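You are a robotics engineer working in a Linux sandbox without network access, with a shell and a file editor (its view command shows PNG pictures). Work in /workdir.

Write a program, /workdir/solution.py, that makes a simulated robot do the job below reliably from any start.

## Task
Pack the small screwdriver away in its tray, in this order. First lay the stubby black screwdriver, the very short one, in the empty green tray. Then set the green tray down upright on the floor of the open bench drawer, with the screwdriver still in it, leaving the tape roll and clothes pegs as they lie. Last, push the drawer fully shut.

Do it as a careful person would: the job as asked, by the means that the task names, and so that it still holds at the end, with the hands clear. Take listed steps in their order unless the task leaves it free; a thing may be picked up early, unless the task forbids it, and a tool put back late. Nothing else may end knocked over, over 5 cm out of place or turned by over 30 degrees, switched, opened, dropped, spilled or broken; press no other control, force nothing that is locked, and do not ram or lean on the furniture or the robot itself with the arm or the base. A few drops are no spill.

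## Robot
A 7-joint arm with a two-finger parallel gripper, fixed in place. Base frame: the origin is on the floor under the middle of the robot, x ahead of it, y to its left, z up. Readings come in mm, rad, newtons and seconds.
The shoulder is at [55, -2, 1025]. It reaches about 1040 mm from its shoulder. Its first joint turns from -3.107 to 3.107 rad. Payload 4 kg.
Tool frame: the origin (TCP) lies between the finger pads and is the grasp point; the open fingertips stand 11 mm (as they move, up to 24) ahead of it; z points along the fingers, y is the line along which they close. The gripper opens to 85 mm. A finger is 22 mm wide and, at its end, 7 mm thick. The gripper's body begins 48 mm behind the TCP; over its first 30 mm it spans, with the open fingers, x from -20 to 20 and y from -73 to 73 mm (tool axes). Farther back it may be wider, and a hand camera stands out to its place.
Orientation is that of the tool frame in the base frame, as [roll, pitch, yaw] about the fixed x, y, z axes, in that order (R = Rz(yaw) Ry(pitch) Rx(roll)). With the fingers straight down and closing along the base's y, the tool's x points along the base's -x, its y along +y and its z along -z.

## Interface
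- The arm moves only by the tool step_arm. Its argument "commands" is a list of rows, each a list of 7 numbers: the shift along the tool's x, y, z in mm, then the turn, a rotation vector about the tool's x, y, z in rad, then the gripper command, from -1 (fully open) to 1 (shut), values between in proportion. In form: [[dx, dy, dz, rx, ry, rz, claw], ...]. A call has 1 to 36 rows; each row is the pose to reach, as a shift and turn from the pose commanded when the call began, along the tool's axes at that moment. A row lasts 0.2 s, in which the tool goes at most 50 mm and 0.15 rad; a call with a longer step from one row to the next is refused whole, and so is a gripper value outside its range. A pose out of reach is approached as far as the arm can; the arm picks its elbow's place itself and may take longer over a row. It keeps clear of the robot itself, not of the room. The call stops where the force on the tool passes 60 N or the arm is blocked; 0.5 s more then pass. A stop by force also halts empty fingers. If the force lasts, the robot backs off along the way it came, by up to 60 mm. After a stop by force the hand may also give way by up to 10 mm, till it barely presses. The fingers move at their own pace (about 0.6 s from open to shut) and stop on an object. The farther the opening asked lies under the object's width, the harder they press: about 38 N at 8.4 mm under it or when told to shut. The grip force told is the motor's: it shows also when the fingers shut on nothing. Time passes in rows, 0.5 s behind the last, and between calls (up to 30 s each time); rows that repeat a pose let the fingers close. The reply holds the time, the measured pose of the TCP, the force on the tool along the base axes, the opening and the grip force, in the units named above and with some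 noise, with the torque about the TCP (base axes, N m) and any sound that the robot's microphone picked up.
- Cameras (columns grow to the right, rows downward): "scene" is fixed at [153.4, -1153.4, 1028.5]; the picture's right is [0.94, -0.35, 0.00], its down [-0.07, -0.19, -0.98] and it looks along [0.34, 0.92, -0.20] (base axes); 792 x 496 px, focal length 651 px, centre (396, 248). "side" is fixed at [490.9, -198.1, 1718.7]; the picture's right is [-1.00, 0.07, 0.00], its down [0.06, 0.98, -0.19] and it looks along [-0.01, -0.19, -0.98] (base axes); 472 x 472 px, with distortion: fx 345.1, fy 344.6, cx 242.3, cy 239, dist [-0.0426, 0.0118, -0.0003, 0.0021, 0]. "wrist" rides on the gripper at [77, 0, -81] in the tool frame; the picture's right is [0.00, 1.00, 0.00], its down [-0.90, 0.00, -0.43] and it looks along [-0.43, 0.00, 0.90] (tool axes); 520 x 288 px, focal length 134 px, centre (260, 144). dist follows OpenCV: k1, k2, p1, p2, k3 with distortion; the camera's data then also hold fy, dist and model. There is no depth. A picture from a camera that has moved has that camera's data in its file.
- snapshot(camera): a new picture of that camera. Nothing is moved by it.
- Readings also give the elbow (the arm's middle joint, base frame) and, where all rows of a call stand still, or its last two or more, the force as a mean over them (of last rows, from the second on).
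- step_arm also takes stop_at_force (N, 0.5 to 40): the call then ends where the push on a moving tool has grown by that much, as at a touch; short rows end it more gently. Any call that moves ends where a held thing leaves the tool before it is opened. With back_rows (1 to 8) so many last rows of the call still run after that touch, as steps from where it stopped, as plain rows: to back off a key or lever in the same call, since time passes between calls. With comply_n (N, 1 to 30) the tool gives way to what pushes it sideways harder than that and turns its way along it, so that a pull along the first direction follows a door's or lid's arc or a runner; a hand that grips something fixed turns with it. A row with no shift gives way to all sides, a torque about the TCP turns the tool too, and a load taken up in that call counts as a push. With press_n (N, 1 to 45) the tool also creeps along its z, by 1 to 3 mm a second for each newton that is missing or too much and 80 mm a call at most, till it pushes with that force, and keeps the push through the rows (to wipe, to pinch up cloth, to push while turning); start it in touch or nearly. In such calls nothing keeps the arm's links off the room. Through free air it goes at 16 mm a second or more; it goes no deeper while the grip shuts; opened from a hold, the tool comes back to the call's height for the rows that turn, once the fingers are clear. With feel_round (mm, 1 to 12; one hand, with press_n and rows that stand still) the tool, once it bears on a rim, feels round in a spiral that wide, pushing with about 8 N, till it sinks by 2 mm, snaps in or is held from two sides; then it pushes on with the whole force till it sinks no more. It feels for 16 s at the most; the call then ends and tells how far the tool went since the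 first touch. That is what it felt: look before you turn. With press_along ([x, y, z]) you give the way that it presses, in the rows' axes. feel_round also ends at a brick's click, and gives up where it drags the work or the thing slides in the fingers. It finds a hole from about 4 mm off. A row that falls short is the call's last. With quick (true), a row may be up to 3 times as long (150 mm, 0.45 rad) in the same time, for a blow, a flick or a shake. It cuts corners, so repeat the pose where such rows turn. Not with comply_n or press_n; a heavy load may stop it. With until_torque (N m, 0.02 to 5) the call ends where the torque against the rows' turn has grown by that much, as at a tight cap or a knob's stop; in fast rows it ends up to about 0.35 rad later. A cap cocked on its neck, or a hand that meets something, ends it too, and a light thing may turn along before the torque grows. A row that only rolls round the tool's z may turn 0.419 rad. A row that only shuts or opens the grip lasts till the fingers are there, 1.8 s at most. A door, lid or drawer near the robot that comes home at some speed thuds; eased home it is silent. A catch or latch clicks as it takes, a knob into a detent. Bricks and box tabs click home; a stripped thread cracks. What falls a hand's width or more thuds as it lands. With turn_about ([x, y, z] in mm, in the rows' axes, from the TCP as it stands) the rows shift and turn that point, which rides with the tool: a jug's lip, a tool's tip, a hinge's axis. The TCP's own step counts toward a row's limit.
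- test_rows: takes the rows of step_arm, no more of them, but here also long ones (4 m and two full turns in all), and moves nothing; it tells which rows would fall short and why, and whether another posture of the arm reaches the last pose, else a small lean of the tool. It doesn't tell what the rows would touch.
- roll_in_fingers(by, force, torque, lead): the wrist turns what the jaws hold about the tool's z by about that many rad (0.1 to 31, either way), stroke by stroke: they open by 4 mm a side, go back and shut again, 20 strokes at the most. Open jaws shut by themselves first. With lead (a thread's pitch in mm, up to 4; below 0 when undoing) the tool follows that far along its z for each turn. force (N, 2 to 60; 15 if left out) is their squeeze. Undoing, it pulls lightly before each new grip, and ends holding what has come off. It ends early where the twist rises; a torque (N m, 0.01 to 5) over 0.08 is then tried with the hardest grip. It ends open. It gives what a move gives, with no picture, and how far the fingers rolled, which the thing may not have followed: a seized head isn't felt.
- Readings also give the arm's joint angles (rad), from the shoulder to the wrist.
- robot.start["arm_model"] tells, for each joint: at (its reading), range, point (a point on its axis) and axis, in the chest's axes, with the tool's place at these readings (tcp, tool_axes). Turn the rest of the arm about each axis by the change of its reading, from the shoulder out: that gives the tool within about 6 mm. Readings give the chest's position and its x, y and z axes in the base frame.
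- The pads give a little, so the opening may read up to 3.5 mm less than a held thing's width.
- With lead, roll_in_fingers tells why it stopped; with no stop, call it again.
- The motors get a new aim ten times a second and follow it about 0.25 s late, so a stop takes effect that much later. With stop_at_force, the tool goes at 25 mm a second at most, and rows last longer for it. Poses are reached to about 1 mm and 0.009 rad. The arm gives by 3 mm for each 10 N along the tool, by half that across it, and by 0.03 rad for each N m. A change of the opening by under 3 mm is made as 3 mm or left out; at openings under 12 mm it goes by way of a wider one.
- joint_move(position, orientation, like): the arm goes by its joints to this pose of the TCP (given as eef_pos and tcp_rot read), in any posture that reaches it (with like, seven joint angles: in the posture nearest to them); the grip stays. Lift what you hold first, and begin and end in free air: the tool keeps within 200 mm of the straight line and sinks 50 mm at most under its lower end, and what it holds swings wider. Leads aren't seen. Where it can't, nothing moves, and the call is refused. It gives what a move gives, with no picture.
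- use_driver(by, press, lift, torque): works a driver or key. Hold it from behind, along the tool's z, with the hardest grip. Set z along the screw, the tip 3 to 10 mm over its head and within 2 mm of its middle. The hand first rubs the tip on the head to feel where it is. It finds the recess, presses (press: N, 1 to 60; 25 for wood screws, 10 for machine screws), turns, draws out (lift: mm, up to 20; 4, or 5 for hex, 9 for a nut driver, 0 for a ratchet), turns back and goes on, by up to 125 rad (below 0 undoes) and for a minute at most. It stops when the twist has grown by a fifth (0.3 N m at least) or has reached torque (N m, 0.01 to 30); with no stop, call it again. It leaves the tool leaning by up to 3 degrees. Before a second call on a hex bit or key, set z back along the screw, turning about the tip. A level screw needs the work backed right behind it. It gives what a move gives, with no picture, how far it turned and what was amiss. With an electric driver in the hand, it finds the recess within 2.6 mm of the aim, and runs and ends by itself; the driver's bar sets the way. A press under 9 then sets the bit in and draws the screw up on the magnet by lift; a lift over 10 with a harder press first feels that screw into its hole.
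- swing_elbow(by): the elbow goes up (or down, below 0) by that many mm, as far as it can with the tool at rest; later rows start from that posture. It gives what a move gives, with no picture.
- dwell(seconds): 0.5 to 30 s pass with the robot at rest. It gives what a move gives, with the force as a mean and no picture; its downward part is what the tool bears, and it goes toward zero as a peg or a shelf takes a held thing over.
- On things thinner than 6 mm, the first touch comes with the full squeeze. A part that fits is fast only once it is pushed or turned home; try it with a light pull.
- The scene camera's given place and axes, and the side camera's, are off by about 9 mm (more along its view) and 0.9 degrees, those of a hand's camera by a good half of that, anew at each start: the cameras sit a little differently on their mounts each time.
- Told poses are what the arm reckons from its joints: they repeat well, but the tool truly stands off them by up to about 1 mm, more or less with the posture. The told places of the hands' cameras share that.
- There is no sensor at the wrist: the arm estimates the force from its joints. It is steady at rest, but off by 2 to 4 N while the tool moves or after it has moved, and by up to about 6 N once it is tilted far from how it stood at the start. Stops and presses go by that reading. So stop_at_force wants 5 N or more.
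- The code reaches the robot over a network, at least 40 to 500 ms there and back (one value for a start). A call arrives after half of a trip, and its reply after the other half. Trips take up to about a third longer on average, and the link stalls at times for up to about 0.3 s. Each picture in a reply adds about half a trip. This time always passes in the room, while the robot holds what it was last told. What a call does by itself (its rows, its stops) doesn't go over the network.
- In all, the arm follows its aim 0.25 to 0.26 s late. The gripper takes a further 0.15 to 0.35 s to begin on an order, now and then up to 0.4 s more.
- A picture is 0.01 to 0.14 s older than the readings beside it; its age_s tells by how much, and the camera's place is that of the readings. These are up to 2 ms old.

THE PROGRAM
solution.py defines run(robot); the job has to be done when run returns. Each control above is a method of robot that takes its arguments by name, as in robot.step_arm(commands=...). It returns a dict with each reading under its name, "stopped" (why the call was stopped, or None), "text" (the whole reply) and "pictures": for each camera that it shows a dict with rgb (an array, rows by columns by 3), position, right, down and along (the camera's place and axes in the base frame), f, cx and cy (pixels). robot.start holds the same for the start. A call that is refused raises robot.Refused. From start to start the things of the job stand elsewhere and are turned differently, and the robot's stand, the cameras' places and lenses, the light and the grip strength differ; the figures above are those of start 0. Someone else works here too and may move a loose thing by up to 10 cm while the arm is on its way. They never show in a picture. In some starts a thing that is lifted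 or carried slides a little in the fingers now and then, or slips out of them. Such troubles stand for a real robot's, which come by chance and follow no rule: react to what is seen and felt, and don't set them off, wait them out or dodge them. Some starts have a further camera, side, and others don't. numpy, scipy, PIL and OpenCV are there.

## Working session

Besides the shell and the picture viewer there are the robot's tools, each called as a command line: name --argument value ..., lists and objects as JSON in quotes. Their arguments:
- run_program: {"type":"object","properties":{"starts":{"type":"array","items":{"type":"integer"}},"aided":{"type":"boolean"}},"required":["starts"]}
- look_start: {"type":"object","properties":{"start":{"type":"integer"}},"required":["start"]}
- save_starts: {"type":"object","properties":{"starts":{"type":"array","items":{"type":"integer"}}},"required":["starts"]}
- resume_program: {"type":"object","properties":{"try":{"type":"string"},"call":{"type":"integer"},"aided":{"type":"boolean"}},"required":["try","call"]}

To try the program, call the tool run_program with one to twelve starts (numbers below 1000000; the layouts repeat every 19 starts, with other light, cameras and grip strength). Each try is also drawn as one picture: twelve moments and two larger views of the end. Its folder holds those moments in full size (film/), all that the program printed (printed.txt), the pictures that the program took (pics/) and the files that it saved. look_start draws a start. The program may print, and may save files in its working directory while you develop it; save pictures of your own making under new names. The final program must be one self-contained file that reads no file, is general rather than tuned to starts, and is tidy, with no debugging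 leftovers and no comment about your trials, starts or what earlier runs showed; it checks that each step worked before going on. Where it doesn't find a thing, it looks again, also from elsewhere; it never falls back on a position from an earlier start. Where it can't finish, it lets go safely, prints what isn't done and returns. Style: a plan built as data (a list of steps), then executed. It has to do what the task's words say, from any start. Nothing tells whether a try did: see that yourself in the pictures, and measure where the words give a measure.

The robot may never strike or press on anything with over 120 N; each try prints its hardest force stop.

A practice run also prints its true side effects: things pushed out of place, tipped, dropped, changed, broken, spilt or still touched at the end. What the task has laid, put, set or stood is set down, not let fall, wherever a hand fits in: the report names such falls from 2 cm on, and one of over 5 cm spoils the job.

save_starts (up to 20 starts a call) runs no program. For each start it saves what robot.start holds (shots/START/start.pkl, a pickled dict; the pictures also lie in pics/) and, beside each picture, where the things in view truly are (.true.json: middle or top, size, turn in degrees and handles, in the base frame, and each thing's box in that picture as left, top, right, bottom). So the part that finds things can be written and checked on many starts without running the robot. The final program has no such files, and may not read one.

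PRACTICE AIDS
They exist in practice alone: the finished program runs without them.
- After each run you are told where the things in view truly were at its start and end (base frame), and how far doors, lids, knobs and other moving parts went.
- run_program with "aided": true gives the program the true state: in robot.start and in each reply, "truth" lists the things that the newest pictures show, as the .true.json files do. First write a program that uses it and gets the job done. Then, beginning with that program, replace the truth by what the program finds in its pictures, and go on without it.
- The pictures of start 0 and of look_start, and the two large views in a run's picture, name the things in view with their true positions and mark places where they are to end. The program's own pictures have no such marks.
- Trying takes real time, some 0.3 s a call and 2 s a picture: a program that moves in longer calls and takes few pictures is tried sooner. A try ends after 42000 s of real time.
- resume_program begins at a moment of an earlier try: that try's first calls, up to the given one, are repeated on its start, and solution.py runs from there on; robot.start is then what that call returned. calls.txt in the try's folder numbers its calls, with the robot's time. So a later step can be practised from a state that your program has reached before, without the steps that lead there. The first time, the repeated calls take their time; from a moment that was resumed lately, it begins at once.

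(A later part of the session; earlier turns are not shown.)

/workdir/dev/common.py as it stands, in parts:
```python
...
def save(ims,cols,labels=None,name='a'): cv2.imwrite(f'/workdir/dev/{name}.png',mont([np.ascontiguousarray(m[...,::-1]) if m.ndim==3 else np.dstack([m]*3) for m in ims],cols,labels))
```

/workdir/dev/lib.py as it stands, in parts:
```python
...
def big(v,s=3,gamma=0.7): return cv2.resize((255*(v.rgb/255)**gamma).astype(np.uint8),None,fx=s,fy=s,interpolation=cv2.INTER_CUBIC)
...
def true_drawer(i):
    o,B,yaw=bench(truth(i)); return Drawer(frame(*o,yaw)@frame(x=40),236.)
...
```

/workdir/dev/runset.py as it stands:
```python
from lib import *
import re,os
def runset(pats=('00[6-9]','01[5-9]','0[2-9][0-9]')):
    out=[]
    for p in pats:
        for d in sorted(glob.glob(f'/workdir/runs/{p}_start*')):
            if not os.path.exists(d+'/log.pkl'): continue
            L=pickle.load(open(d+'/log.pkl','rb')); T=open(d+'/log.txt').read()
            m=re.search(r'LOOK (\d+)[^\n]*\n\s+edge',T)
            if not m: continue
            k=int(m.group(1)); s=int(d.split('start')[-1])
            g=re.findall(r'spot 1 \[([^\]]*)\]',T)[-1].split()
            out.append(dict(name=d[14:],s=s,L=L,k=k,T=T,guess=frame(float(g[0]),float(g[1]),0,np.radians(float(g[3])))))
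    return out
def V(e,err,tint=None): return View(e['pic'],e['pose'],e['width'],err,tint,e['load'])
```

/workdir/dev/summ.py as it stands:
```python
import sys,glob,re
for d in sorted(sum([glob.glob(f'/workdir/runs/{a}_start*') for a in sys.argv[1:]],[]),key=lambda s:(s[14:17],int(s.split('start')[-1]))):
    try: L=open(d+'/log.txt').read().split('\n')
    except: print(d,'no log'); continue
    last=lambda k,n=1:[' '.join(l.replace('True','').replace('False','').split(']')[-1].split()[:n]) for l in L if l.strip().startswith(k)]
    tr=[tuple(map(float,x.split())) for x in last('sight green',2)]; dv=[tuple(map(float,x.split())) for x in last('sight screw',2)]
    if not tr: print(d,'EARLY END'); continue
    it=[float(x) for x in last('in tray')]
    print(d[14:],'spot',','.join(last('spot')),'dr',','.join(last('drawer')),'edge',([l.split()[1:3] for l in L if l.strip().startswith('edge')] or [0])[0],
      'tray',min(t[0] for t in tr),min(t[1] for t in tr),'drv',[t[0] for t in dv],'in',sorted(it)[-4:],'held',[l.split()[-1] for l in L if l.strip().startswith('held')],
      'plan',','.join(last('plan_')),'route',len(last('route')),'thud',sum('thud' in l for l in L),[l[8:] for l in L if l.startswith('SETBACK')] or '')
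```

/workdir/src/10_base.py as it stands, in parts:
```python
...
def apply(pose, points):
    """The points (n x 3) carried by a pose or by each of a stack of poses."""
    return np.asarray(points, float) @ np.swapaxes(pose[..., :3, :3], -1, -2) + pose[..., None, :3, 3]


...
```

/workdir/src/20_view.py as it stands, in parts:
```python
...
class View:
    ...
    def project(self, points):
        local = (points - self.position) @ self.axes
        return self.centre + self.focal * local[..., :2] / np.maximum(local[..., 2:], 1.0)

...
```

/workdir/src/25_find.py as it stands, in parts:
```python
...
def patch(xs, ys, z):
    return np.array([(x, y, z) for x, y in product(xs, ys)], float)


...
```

run_program --starts '[37,1117,1104,1024,1013,1031,1102,1055]'

```text
start 37: the program ran to its end; ended at 111 s after 59 calls; force stops 0; side effects: none; picture: runs/020_start37/film.png
truly, at the start (base frame, mm): stubby screwdriver middle [461.0, 674.0, 765.0], turned -45.0 degrees; the green parts tray top [698.0, 423.0, 753.0], turned 128.0 degrees; green parts tray middle [698.0, 423.0, 762.0], turned 128.0 degrees; the right bench drawer top [503.0, 402.0, 600.0], turned -45.0 degrees; right bench drawer middle [499.0, 398.0, 623.0], slid to 250.0 (shut 0.0, open 330.0); jaw of the blue spare peg middle [440.0, 366.0, 615.0], turned to -0.0 degrees (shut 0.0, open 22.0); jaw of the red spare peg middle [482.0, 395.0, 615.0], turned to -0.0 degrees (shut 0.0, open 22.0); clothes peg middle [436.0, 370.0, 601.0], turned -45.0 degrees; clothes peg middle [479.0, 398.0, 601.0], turned -35.0 degrees; jaw of the yellow spare peg middle [525.0, 424.0, 615.0], turned to -0.0 degrees (shut 0.0, open 22.0)
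truly, at the end (base frame, mm): stubby screwdriver middle [701.0, 426.0, 769.0], turned -142.0 degrees; the green parts tray top [698.0, 423.0, 753.0], turned 128.0 degrees; green parts tray middle [698.0, 423.0, 762.0], turned 128.0 degrees; the right bench drawer top [503.0, 402.0, 600.0], turned -45.0 degrees; right bench drawer middle [499.0, 398.0, 623.0], slid to 250.0 (shut 0.0, open 330.0); jaw of the blue spare peg middle [440.0, 366.0, 615.0], turned to -0.0 degrees (shut 0.0, open 22.0); clothes peg middle [436.0, 370.0, 601.0], turned -45.0 degrees; jaw of the red spare peg middle [482.0, 395.0, 615.0], turned to -0.0 degrees (shut 0.0, open 22.0); clothes peg middle [479.0, 398.0, 601.0], turned -35.0 degrees; jaw of the yellow spare peg middle [525.0, 424.0, 615.0], turned to -0.0 degrees (shut 0.0, open 22.0); clothes peg middle [521.0, 426.0, 601.0], turned -25.0 degrees; masking tape middle [367.0, 509.0, 612.0], turned -45.0 degrees
truly, parts that move: right bench drawer slides from 0 (shut) to 330 (open) mm: 250 at the start, 250 to 250 on the way, 250 at the end; jaw of the blue spare peg turns from 0 (shut) to 22 (open) degrees: -0 at the start, -0 to -0 on the way, -0 at the end; jaw of the red spare peg turns from 0 (shut) to 22 (open) degrees: -0 at the start, -0 to -0 on the way, -0 at the end; jaw of the yellow spare peg turns from 0 (shut) to 22 (open) degrees: -0 at the start, -0 to -0 on the way, -0 at the end
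Could not pick up the tray: the hand cannot get at the green tray.
Could not pick up the tray: the hand cannot get at the green tray.
Could not pick up the tray: the hand cannot get at the green tray.
Could not pick up the tray: the hand cannot get at the green tray.
Could not pick up the tray: the hand cannot get at the green tray.
Could not pick up the tray: the hand cannot get at the green tray.
Not done: pick up the tray; set the tray down in the drawer; push the drawer shut.

start 1117: the program ran to its end; ended at 111 s after 60 calls; force stops 0; side effects: none; picture: runs/020_start1117/film.png
truly, at the start (base frame, mm): stubby screwdriver middle [603.0, 391.0, 765.0], turned -45.0 degrees; the green parts tray top [677.0, 286.0, 753.0], turned 32.0 degrees; green parts tray middle [677.0, 286.0, 762.0], turned 32.0 degrees; the right bench drawer top [644.0, 119.0, 600.0], turned -45.0 degrees; right bench drawer middle [640.0, 115.0, 623.0], slid to 250.0 (shut 0.0, open 330.0)
truly, at the end (base frame, mm): stubby screwdriver middle [679.0, 286.0, 769.0], turned -59.0 degrees; the green parts tray top [677.0, 286.0, 753.0], turned 32.0 degrees; green parts tray middle [677.0, 286.0, 762.0], turned 32.0 degrees; the right bench drawer top [644.0, 119.0, 600.0], turned -45.0 degrees; right bench drawer middle [640.0, 115.0, 623.0], slid to 250.0 (shut 0.0, open 330.0); jaw of the blue spare peg middle [581.0, 83.0, 615.0], turned to -0.0 degrees (shut 0.0, open 22.0); clothes peg middle [578.0, 87.0, 601.0], turned -45.0 degrees; jaw of the red spare peg middle [624.0, 112.0, 615.0], turned to -0.0 degrees (shut 0.0, open 22.0); clothes peg middle [620.0, 115.0, 601.0], turned -35.0 degrees; jaw of the yellow spare peg middle [666.0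, 141.0, 615.0], turned to -0.0 degrees (shut 0.0, open 22.0); clothes peg middle [662.0, 142.0, 601.0], turned -25.0 degrees; masking tape middle [509.0, 226.0, 612.0], turned -45.0 degrees
truly, parts that move: right bench drawer slides from 0 (shut) to 330 (open) mm: 250 at the start, 250 to 250 on the way, 250 at the end; left bench drawer slides from 0 (shut) to 330 (open) mm: 0 at the start, 0 to 0 on the way, 0 at the end; jaw of the blue spare peg turns from 0 (shut) to 22 (open) degrees: -0 at the start, -0 to -0 on the way, -0 at the end; jaw of the red spare peg turns from 0 (shut) to 22 (open) degrees: -0 at the start, -0 to -0 on the way, -0 at the end; jaw of the yellow spare peg turns from 0 (shut) to 22 (open) degrees: -0 at the start, -0 to -0 on the way, -0 at the end
Could not pick up the tray: the hand cannot get at the green tray.
Could not pick up the tray: the hand cannot get at the green tray.
Could not pick up the tray: the hand cannot get at the green tray.
Could not pick up the tray: the hand cannot get at the green tray.
Could not pick up the tray: the hand cannot get at the green tray.
Could not pick up the tray: the hand cannot get at the green tray.
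Not done: pick up the tray; set the tray down in the drawer; push the drawer shut.

start 1104: the program ran to its end; ended at 136 s after 50 calls; force stops 0; side effects: none; picture: runs/020_start1104/film.png
truly, at the start (base frame, mm): stubby screwdriver middle [638.0, 426.0, 765.0], turned -45.0 degrees; the green parts tray top [771.0, 329.0, 753.0], turned 165.0 degrees; green parts tray middle [771.0, 329.0, 762.0], turned 165.0 degrees; the right bench drawer top [680.0, 155.0, 600.0], turned -45.0 degrees; right bench drawer middle [676.0, 151.0, 623.0], slid to 250.0 (shut 0.0, open 330.0); jaw of the blue spare peg middle [617.0, 119.0, 615.0], turned to -0.0 degrees (shut 0.0, open 22.0); clothes peg middle [613.0, 122.0, 601.0], turned -45.0 degrees
truly, at the end (base frame, mm): stubby screwdriver middle [907.0, 214.0, 619.0], turned -44.0 degrees; green parts tray middle [907.0, 212.0, 612.0], turned -135.0 degrees; right bench drawer middle [852.0, 328.0, 623.0], slid to -0.0 (shut 0.0, open 330.0); jaw of the blue spare peg middle [793.0, 296.0, 615.0], turned to -0.0 degrees (shut 0.0, open 22.0); clothes peg middle [790.0, 299.0, 601.0], turned -45.0 degrees; jaw of the red spare peg middle [836.0, 324.0, 615.0], turned to -0.0 degrees (shut 0.0, open 22.0); clothes peg middle [832.0, 327.0, 601.0], turned -35.0 degrees; jaw of the yellow spare peg middle [878.0, 353.0, 615.0], turned to -0.0 degrees (shut 0.0, open 22.0); masking tape middle [721.0, 439.0, 612.0], turned -45.0 degrees; clothes peg middle [874.0, 355.0, 601.0], turned -25.0 degrees
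truly, parts that move: right bench drawer slides from 0 (shut) to 330 (open) mm: 250 at the start, -0 to 250 on the way, -0 at the end; jaw of the blue spare peg turns from 0 (shut) to 22 (open) degrees: -0 at the start, -0 to -0 on the way, -0 at the end; jaw of the red spare peg turns from 0 (shut) to 22 (open) degrees: -0 at the start, -0 to -0 on the way, -0 at the end; jaw of the yellow spare peg turns from 0 (shut) to 22 (open) degrees: -0 at the start, -0 to -0 on the way, -0 at the end; left bench drawer slides from 0 (shut) to 330 (open) mm: 0 at the start, 0 to 0 on the way, 0 at the end
Done: the screwdriver is in the tray, the tray is in the drawer and the drawer is shut.

start 1024: the program ran to its end; ended at 148 s after 64 calls; force stops 0; side effects: none; picture: runs/020_start1024/film.png
truly, at the start (base frame, mm): stubby screwdriver middle [603.0, 391.0, 765.0], turned -45.0 degrees; the green parts tray top [818.0, 299.0, 753.0], turned -16.0 degrees; green parts tray middle [818.0, 299.0, 762.0], turned -16.0 degrees; the right bench drawer top [644.0, 120.0, 600.0], turned -45.0 degrees; right bench drawer middle [640.0, 116.0, 623.0], slid to 250.0 (shut 0.0, open 330.0); masking tape middle [509.0, 226.0, 612.0], turned -45.0 degrees
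truly, at the end (base frame, mm): stubby screwdriver middle [879.0, 170.0, 619.0], turned -44.0 degrees; green parts tray middle [877.0, 171.0, 612.0], turned 45.0 degrees; right bench drawer middle [817.0, 293.0, 623.0], slid to -0.0 (shut 0.0, open 330.0); jaw of the blue spare peg middle [758.0, 261.0, 615.0], turned to -0.0 degrees (shut 0.0, open 22.0); clothes peg middle [755.0, 264.0, 601.0], turned -45.0 degrees; jaw of the red spare peg middle [801.0, 289.0, 615.0], turned to -0.0 degrees (shut 0.0, open 22.0); clothes peg middle [797.0, 292.0, 601.0], turned -35.0 degrees; jaw of the yellow spare peg middle [843.0, 318.0, 615.0], turned to -0.0 degrees (shut 0.0, open 22.0); clothes peg middle [839.0, 320.0, 601.0], turned -25.0 degrees; masking tape middle [686.0, 403.0, 612.0], turned -45.0 degrees
truly, parts that move: right bench drawer slides from 0 (shut) to 330 (open) mm: 250 at the start, -0 to 250 on the way, -0 at the end; jaw of the blue spare peg turns from 0 (shut) to 22 (open) degrees: -0 at the start, -0 to -0 on the way, -0 at the end; jaw of the red spare peg turns from 0 (shut) to 22 (open) degrees: -0 at the start, -0 to -0 on the way, -0 at the end; jaw of the yellow spare peg turns from 0 (shut) to 22 (open) degrees: -0 at the start, -0 to -0 on the way, -0 at the end; left bench drawer slides from 0 (shut) to 330 (open) mm: 0 at the start, 0 to 0 on the way, 0 at the end; left front armrest thread slides from 0 (shut) to 0 (open) mm: -0 at the start, -0 to -0 on the way, -0 at the end
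Could not set the tray down in the drawer: a move ended early (stopped in row 7: the held thing left the tool; the commanded pose is now the measured one).
Done: the screwdriver is in the tray, the tray is in the drawer and the drawer is shut.

start 1013: the program ran to its end; ended at 170 s after 68 calls; force stops 0; side effects: none; picture: runs/020_start1013/film.png
truly, at the start (base frame, mm): stubby screwdriver middle [703.0, 550.0, 765.0], turned -90.0 degrees; the green parts tray top [825.0, 122.0, 753.0], turned -77.0 degrees; green parts tray middle [825.0, 122.0, 762.0], turned -77.0 degrees; the right bench drawer top [540.0, 329.0, 600.0], turned -90.0 degrees; right bench drawer middle [535.0, 329.0, 623.0], slid to 250.0 (shut 0.0, open 330.0)
truly, at the end (base frame, mm): stubby screwdriver middle [733.0, 235.0, 619.0], turned -118.0 degrees; green parts tray middle [733.0, 235.0, 612.0], turned -29.0 degrees; right bench drawer middle [785.0, 329.0, 623.0], slid to -0.0 (shut 0.0, open 330.0); jaw of the blue spare peg middle [720.0, 348.0, 615.0], turned to -0.0 degrees (shut 0.0, open 22.0); clothes peg middle [720.0, 352.0, 601.0], turned -90.0 degrees; jaw of the red spare peg middle [770.0, 338.0, 615.0], turned to -0.0 degrees (shut 0.0, open 22.0); clothes peg middle [770.0, 342.0, 601.0], turned -80.0 degrees; jaw of the yellow spare peg middle [821.0, 328.0, 615.0], turned to -0.0 degrees (shut 0.0, open 22.0); masking tape middle [770.0, 500.0, 612.0], turned -90.0 degrees; clothes peg middle [819.0, 332.0, 601.0], turned -70.0 degrees
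truly, parts that move: right bench drawer slides from 0 (shut) to 330 (open) mm: 250 at the start, -0 to 250 on the way, -0 at the end; jaw of the blue spare peg turns from 0 (shut) to 22 (open) degrees: -0 at the start, -0 to -0 on the way, -0 at the end; jaw of the red spare peg turns from 0 (shut) to 22 (open) degrees: -0 at the start, -0 to -0 on the way, -0 at the end; jaw of the yellow spare peg turns from 0 (shut) to 22 (open) degrees: -0 at the start, -0 to -0 on the way, -0 at the end; left bench drawer slides from 0 (shut) to 330 (open) mm: 0 at the start, 0 to 0 on the way, 0 at the end; tilt tension knob turns from 0 (shut) to 1080 (open) degrees: 360 at the start, 360 to 360 on the way, 360 at the end
Could not lay the screwdriver in the tray: a move ended early (stopped in row 6: the held thing left the tool; the commanded pose is now the measured one).
Done: the screwdriver is in the tray, the tray is in the drawer and the drawer is shut.

start 1031: the program ran to its end; ended at 135 s after 50 calls; force stops 0; side effects: none; picture: runs/020_start1031/film.png
truly, at the start (base frame, mm): stubby screwdriver middle [603.0, 391.0, 765.0], turned -45.0 degrees; the green parts tray top [874.0, 105.0, 753.0], turned 133.0 degrees; green parts tray middle [874.0, 105.0, 762.0], turned 133.0 degrees; the right bench drawer top [644.0, 120.0, 600.0], turned -45.0 degrees; right bench drawer middle [640.0, 116.0, 623.0], slid to 250.0 (shut 0.0, open 330.0)
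truly, at the end (base frame, mm): stubby screwdriver middle [894.0, 170.0, 619.0], turned -149.0 degrees; green parts tray middle [893.0, 168.0, 612.0], turned 120.0 degrees; right bench drawer middle [817.0, 293.0, 623.0], slid to -0.0 (shut 0.0, open 330.0); jaw of the blue spare peg middle [758.0, 261.0, 615.0], turned to -0.0 degrees (shut 0.0, open 22.0); jaw of the red spare peg middle [801.0, 289.0, 615.0], turned to -0.0 degrees (shut 0.0, open 22.0); jaw of the yellow spare peg middle [843.0, 318.0, 615.0], turned to -0.0 degrees (shut 0.0, open 22.0); clothes peg middle [839.0, 320.0, 601.0], turned -25.0 degrees; masking tape middle [686.0, 403.0, 612.0], turned -45.0 degrees
truly, parts that move: right bench drawer slides from 0 (shut) to 330 (open) mm: 250 at the start, -0 to 250 on the way, -0 at the end; jaw of the blue spare peg turns from 0 (shut) to 22 (open) degrees: -0 at the start, -0 to -0 on the way, -0 at the end; jaw of the red spare peg turns from 0 (shut) to 22 (open) degrees: -0 at the start, -0 to -0 on the way, -0 at the end; jaw of the yellow spare peg turns from 0 (shut) to 22 (open) degrees: -0 at the start, -0 to -0 on the way, -0 at the end; left bench drawer slides from 0 (shut) to 330 (open) mm: 0 at the start, 0 to 0 on the way, 0 at the end
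Done: the screwdriver is in the tray, the tray is in the drawer and the drawer is shut.

start 1102: the program ran to its end; ended at 138 s after 51 calls; force stops 0; side effects: none; picture: runs/020_start1102/film.png
truly, at the start (base frame, mm): stubby screwdriver middle [653.0, -150.0, 765.0], turned -90.0 degrees; the green parts tray top [694.0, -521.0, 753.0], turned 117.0 degrees; green parts tray middle [694.0, -521.0, 762.0], turned 117.0 degrees; the right bench drawer top [490.0, -371.0, 600.0], turned -90.0 degrees; right bench drawer middle [485.0, -371.0, 623.0], slid to 250.0 (shut 0.0, open 330.0); masking tape middle [470.0, -200.0, 612.0], turned -90.0 degrees; jaw of the red spare peg middle [470.0, -362.0, 615.0], turned to -0.0 degrees (shut 0.0, open 22.0); jaw of the yellow spare peg middle [521.0, -372.0, 615.0], turned to -0.0 degrees (shut 0.0, open 22.0); jaw of the blue spare peg middle [420.0, -352.0, 615.0], turned to -0.0 degrees (shut 0.0, open 22.0); clothes peg middle [470.0, -358.0, 601.0], turned -80.0 degrees; clothes peg middle [519.0, -368.0, 601.0], turned -70.0 degrees; clothes peg middle [420.0, -347.0, 601.0], turned -90.0 degrees
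truly, at the end (base frame, mm): stubby screwdriver middle [689.0, -524.0, 619.0], turned 149.0 degrees; green parts tray middle [688.0, -523.0, 612.0], turned 60.0 degrees; right bench drawer middle [735.0, -371.0, 623.0], slid to -0.0 (shut 0.0, open 330.0); jaw of the blue spare peg middle [670.0, -352.0, 615.0], turned to -0.0 degrees (shut 0.0, open 22.0); jaw of the red spare peg middle [720.0, -362.0, 615.0], turned to -0.0 degrees (shut 0.0, open 22.0); jaw of the yellow spare peg middle [771.0, -372.0, 615.0], turned to -0.0 degrees (shut 0.0, open 22.0); clothes peg middle [769.0, -368.0, 601.0], turned -70.0 degrees; masking tape middle [720.0, -200.0, 612.0], turned -90.0 degrees
truly, parts that move: right bench drawer slides from 0 (shut) to 330 (open) mm: 250 at the start, -0 to 250 on the way, -0 at the end; jaw of the red spare peg turns from 0 (shut) to 22 (open) degrees: -0 at the start, -0 to -0 on the way, -0 at the end; jaw of the yellow spare peg turns from 0 (shut) to 22 (open) degrees: -0 at the start, -0 to -0 on the way, -0 at the end; jaw of the blue spare peg turns from 0 (shut) to 22 (open) degrees: -0 at the start, -0 to -0 on the way, -0 at the end
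Done: the screwdriver is in the tray, the tray is in the drawer and the drawer is shut.

start 1055: the program ran to its end; ended at 128 s after 51 calls; force stops 0; side effects: none; picture: runs/020_start1055/film.png
truly, at the start (base frame, mm): stubby screwdriver middle [638.0, 355.0, 765.0], turned -45.0 degrees; the green parts tray top [704.0, 231.0, 753.0], turned 63.0 degrees; green parts tray middle [704.0, 231.0, 762.0], turned 63.0 degrees; the right bench drawer top [680.0, 84.0, 600.0], turned -45.0 degrees; right bench drawer middle [676.0, 80.0, 623.0], slid to 250.0 (shut 0.0, open 330.0)
truly, at the end (base frame, mm): stubby screwdriver middle [910.0, 134.0, 619.0], turned -46.0 degrees; green parts tray middle [910.0, 134.0, 612.0], turned 44.0 degrees; right bench drawer middle [853.0, 257.0, 623.0], slid to -0.0 (shut 0.0, open 330.0); jaw of the blue spare peg middle [793.0, 225.0, 615.0], turned to -0.0 degrees (shut 0.0, open 22.0); clothes peg middle [790.0, 228.0, 601.0], turned -45.0 degrees; jaw of the red spare peg middle [836.0, 254.0, 615.0], turned to -0.0 degrees (shut 0.0, open 22.0); clothes peg middle [832.0, 256.0, 601.0], turned -35.0 degrees; jaw of the yellow spare peg middle [879.0, 282.0, 615.0], turned to -0.0 degrees (shut 0.0, open 22.0); clothes peg middle [875.0, 284.0, 601.0], turned -25.0 degrees; masking tape middle [721.0, 368.0, 612.0], turned -45.0 degrees
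truly, parts that move: right bench drawer slides from 0 (shut) to 330 (open) mm: 250 at the start, -0 to 250 on the way, -0 at the end; jaw of the blue spare peg turns from 0 (shut) to 22 (open) degrees: -0 at the start, -0 to -0 on the way, -0 at the end; jaw of the red spare peg turns from 0 (shut) to 22 (open) degrees: -0 at the start, -0 to -0 on the way, -0 at the end; jaw of the yellow spare peg turns from 0 (shut) to 22 (open) degrees: -0 at the start, -0 to -0 on the way, -0 at the end; left bench drawer slides from 0 (shut) to 330 (open) mm: 0 at the start, 0 to 0 on the way, 0 at the end
Done: the screwdriver is in the tray, the tray is in the drawer and the drawer is shut.
```

```bash
cd /workdir && python3 dev/summ.py 020; grep -m2 'obstacles 26' runs/020_start37/log.txt runs/020_start1117/log.txt | cut -c1-400; cd dev; cat > t_floor.py <<'E'
from runset import *
ims=[];lab=[]
for r in runset(('020','016')):
    if r['s'] not in (37,1117,1055,22,1104,1013) or r['name']=='016_start1055': continue
    L,k=r['L'],r['k']; err=L[k]['err']; tr=true_drawer(r['s']%19)
    vb=V(L[k],err); vd=V(L[k-1],err,vb.tint)
    c=vd.project(apply(tr.pose,[(120,0,650)]))[0].astype(int)
    im=big(vd,gamma=1); w=cv2.resize((np.nan_to_num(vd.foreign,nan=.5)*255).astype(np.uint8),None,fx=3,fy=3)
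    sl=np.s_[3*c[1]-130:3*c[1]+130,3*c[0]-300:3*c[0]+300]
    ims+=[im[sl],w[sl]]; lab+=[r['name'],'']
    P=apply(tr.pose,patch([80,150,210],[-200,-100],600)); px=vd.project(P)
    print(r['name'],np.round(np.array(vb.tint)*100),vd.rgb[tuple(np.round(px).astype(int).T[::-1])].astype(int).tolist())
save(ims,2,lab)
E
python3 t_floor.py
```

```text
020_start37 spot 0.83,0.78 dr 0.62 edge ['234.0', '0.64'] tray 0.88 0.63 drv [0.88, 0.75, 0.74] in [0.8, 0.82, 0.83, 0.85] held [] plan 1.96,plan_tray_pick,plan_tray_pick,plan_tray_pick,plan_tray_pick,plan_tray_pick,plan_tray_pick route 3 thud 0 ["Setback('the hand cannot get at the green tray')", "Setback('the hand cannot get at the green tray')", "Setback('the hand cannot get at the green tray')", "Setback('the hand cannot get at the green tray')", "Setback('the hand cannot get at the green tray')", "Setback('the hand cannot get at the green tray')"]
020_start1013 spot 0.76,0.88,0.89 dr 0.78 edge ['237.0', '0.79'] tray 0.99 0.65 drv [0.92, 0.87, 0.75, 0.51, 0.75, 0.83, 0.74] in [0.24, 0.27, 0.79, 0.85] held ['2.2', '3.5'] plan 4.61,4.40,11.37,0.62 route 1 thud 1 ["Setback('a move ended early (stopped in row 6: the held thing left the tool; the commanded pose is now the measured one)')"]
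020_start1024 spot 0.88,0.87 dr 0.90 edge ['234.0', '0.79'] tray 0.99 0.5 drv [0.9, 0.79, 0.61] in [0.19, 0.75, 0.85, 0.86] held ['0.9', '2.0', '10.1'] plan 0.49,1.54,2.17,0.62 route 0 thud 0 ["Setback('a move ended early (stopped in row 7: the held thing left the tool; the commanded pose is now the measured one)')"]
020_start1031 spot 0.76,0.76 dr 0.71 edge ['234.0', '0.64'] tray 0.99 0.59 drv [0.9, 0.77, 0.78] in [0.0, 0.24, 0.81, 0.85] held ['2.9', '3.7'] plan 1.55,2.23,0.62 route 0 thud 0 
020_start1055 spot 0.81,0.86 dr 0.51 edge ['233.0', '0.72'] tray 0.97 0.66 drv [0.89, 0.74, 0.71] in [0.24, 0.33, 0.71, 0.73] held ['3.0', '6.4'] plan 0.00,0.80,0.62 route 0 thud 0 
020_start1102 spot 0.71,0.76 dr 0.61 edge ['234.0', '0.61'] tray 0.98 0.55 drv [0.89, 0.76, 0.77] in [0.2, 0.34, 0.6, 0.73] held ['2.4', '2.3'] plan 0.29,1.15,0.62 route 0 thud 0 
020_start1104 spot 0.76,0.82 dr 0.74 edge ['235.0', '0.76'] tray 0.99 0.57 drv [0.89, 0.75, 0.76] in [0.2, 0.23, 0.6, 0.62] held ['3.1', '2.7'] plan 0.29,1.25,0.62 route 0 thud 0 
020_start1117 spot 0.62,0.58,0.57,0.57,0.78,0.71 dr 0.58 edge ['234.0', '0.63'] tray 0.9 0.66 drv [0.9, 0.7, 0.71] in [0.79, 0.79, 0.8, 0.8] held [] plan 0.00,plan_tray_pick,plan_tray_pick,plan_tray_pick,plan_tray_pick,plan_tray_pick,plan_tray_pick route 0 thud 0 ["Setback('the hand cannot get at the green tray')", "Setback('the hand cannot get at the green tray')", "Setback('the hand cannot get at the green tray')", "Setback('the hand cannot get at the green tray')", "Setback('the hand cannot get at the green tray')", "Setback('the hand cannot get at the green tray')"]
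runs/020_start37/log.txt:   obstacles 26 7 [([188.0, 438.0], [36.0, 6.0]), ([192.0, 266.0], [40.0, 10.0]), ([168.0, 280.0], [30.0, 10.0]), ([130.0, 299.0], [20.0, 15.0]), ([126.0, 438.0], [64.0, 52.0]), ([96.0, 104.0], [18.0, 75.0]), ([84.0, 286.0], [44.0, 14.0])]
runs/020_start37/log.txt:   obstacles 26 8 [([188.0, 438.0], [36.0, 6.0]), ([192.0, 266.0], [40.0, 10.0]), ([168.0, 280.0], [30.0, 10.0]), ([134.0, 246.0], [8.0, 8.0]), ([130.0, 297.0], [22.0, 15.0]), ([95.0, 102.0], [17.0, 73.0]), ([126.0, 436.0], [62.0, 52.0]), ([84.0, 286.0], [44.0, 14.0])]
runs/020_start1117/log.txt:   obstacles 26 12 [([188.0, 438.0], [32.0, 6.0]), ([190.0, 264.0], [38.0, 8.0]), ([168.0, 274.0], [32.0, 10.0]), ([136.0, 142.0], [24.0, 6.0]), ([134.0, 62.0], [28.0, 4.0]), ([124.0, 298.0], [16.0, 10.0]), ([102.0, 208.0], [26.0, 12.0]), ([124.0, 434.0], [64.0, 54.0]), ([82.0, 286.0], [44.0, 12.0]), ([93.0, 102.0], [22.0, 77.0]), ([44.0, 210.0], [16.0, 6.0]), ([46.0, 80
runs/020_start1117/log.txt:   obstacles 26 8 [([188.0, 438.0], [32.0, 6.0]), ([190.0, 264.0], [38.0, 8.0]), ([166.0, 274.0], [32.0, 12.0]), ([136.0, 244.0], [10.0, 10.0]), ([128.0, 298.0], [20.0, 14.0]), ([93.0, 100.0], [14.0, 51.0]), ([124.0, 434.0], [64.0, 54.0]), ([80.0, 286.0], [44.0, 14.0])]
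020_start1013 [20. 38.] [[159, 129, 89], [161, 132, 92], [175, 147, 103], [176, 145, 99], [180, 147, 98], [177, 143, 96]]
020_start1055 [22. 36.] [[251, 211, 158], [242, 202, 153], [231, 193, 151], [239, 198, 151], [205, 162, 113], [229, 183, 128]]
020_start1104 [ 4. 21.] [[183, 182, 155], [182, 181, 158], [183, 185, 167], [188, 187, 163], [142, 136, 109], [147, 139, 110]]
020_start1117 [18. 26.] [[255, 246, 208], [252, 227, 187], [248, 219, 191], [253, 234, 192], [232, 196, 156], [255, 228, 178]]
020_start37 [14. 26.] [[255, 244, 202], [255, 241, 197], [247, 221, 192], [255, 243, 200], [249, 215, 171], [255, 225, 178]]
016_start22 [11. 22.] [[224, 207, 179], [232, 213, 182], [213, 200, 180], [231, 213, 183], [192, 172, 138], [214, 190, 152]]
```

View /workdir/dev/a.png

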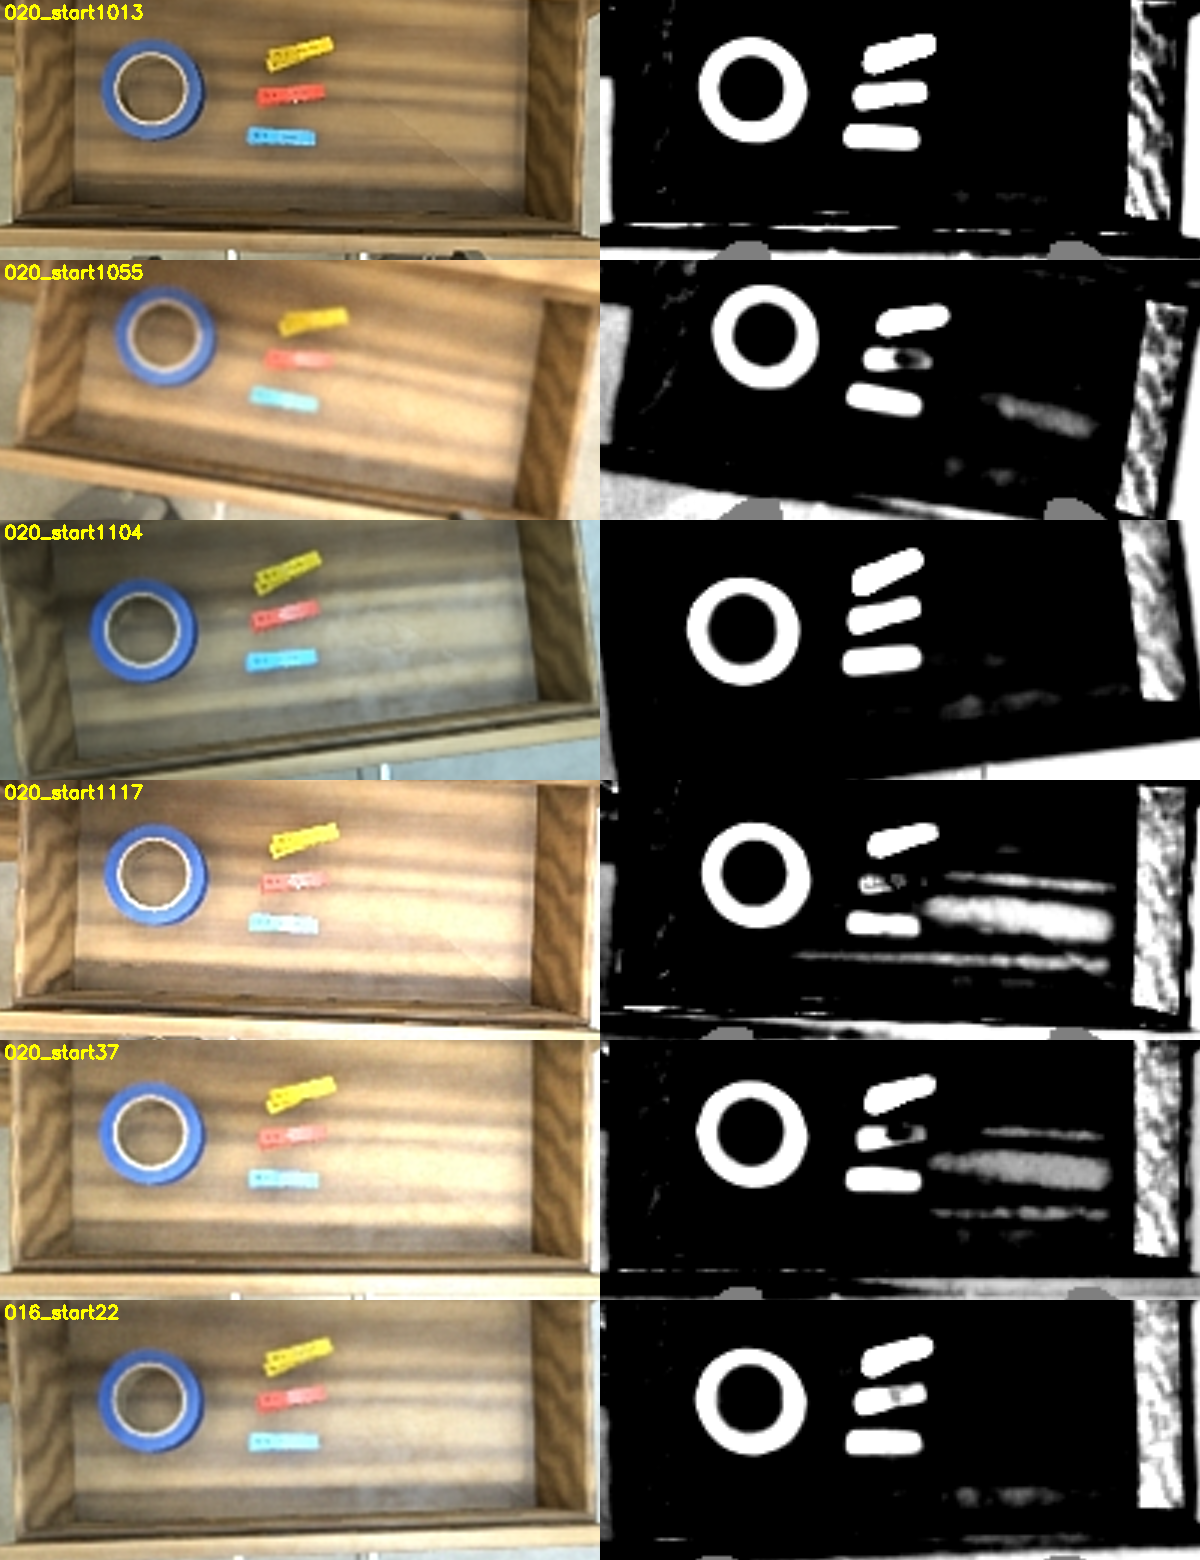

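```bash
cd /workdir/dev && cat > t_bright.py <<'E'
from runset import *
ims=[];lab=[]
for r in runset(('020',)):
    if r['s'] not in (37,1117): continue
    L,k=r['L'],r['k']; err=L[k]['err']; vb=V(L[k],err)
    for j in ((k,k+4) if r['s']==37 else (0,1,k,k+4)):
        v=V(L[j],err,vb.tint if j>=k else None)
        f=lambda a:(np.nan_to_num(a,nan=.5)*255).astype(np.uint8)
        ims+=[v.rgb.astype(np.uint8),f(v.wood),f(v.green)]; lab+=[f"{r['s']} {j} {np.round(np.array(v.tint)*100)}",'wood','green']
save(ims,3,lab)
E
python3 t_bright.py
```

```text
(no output)
```

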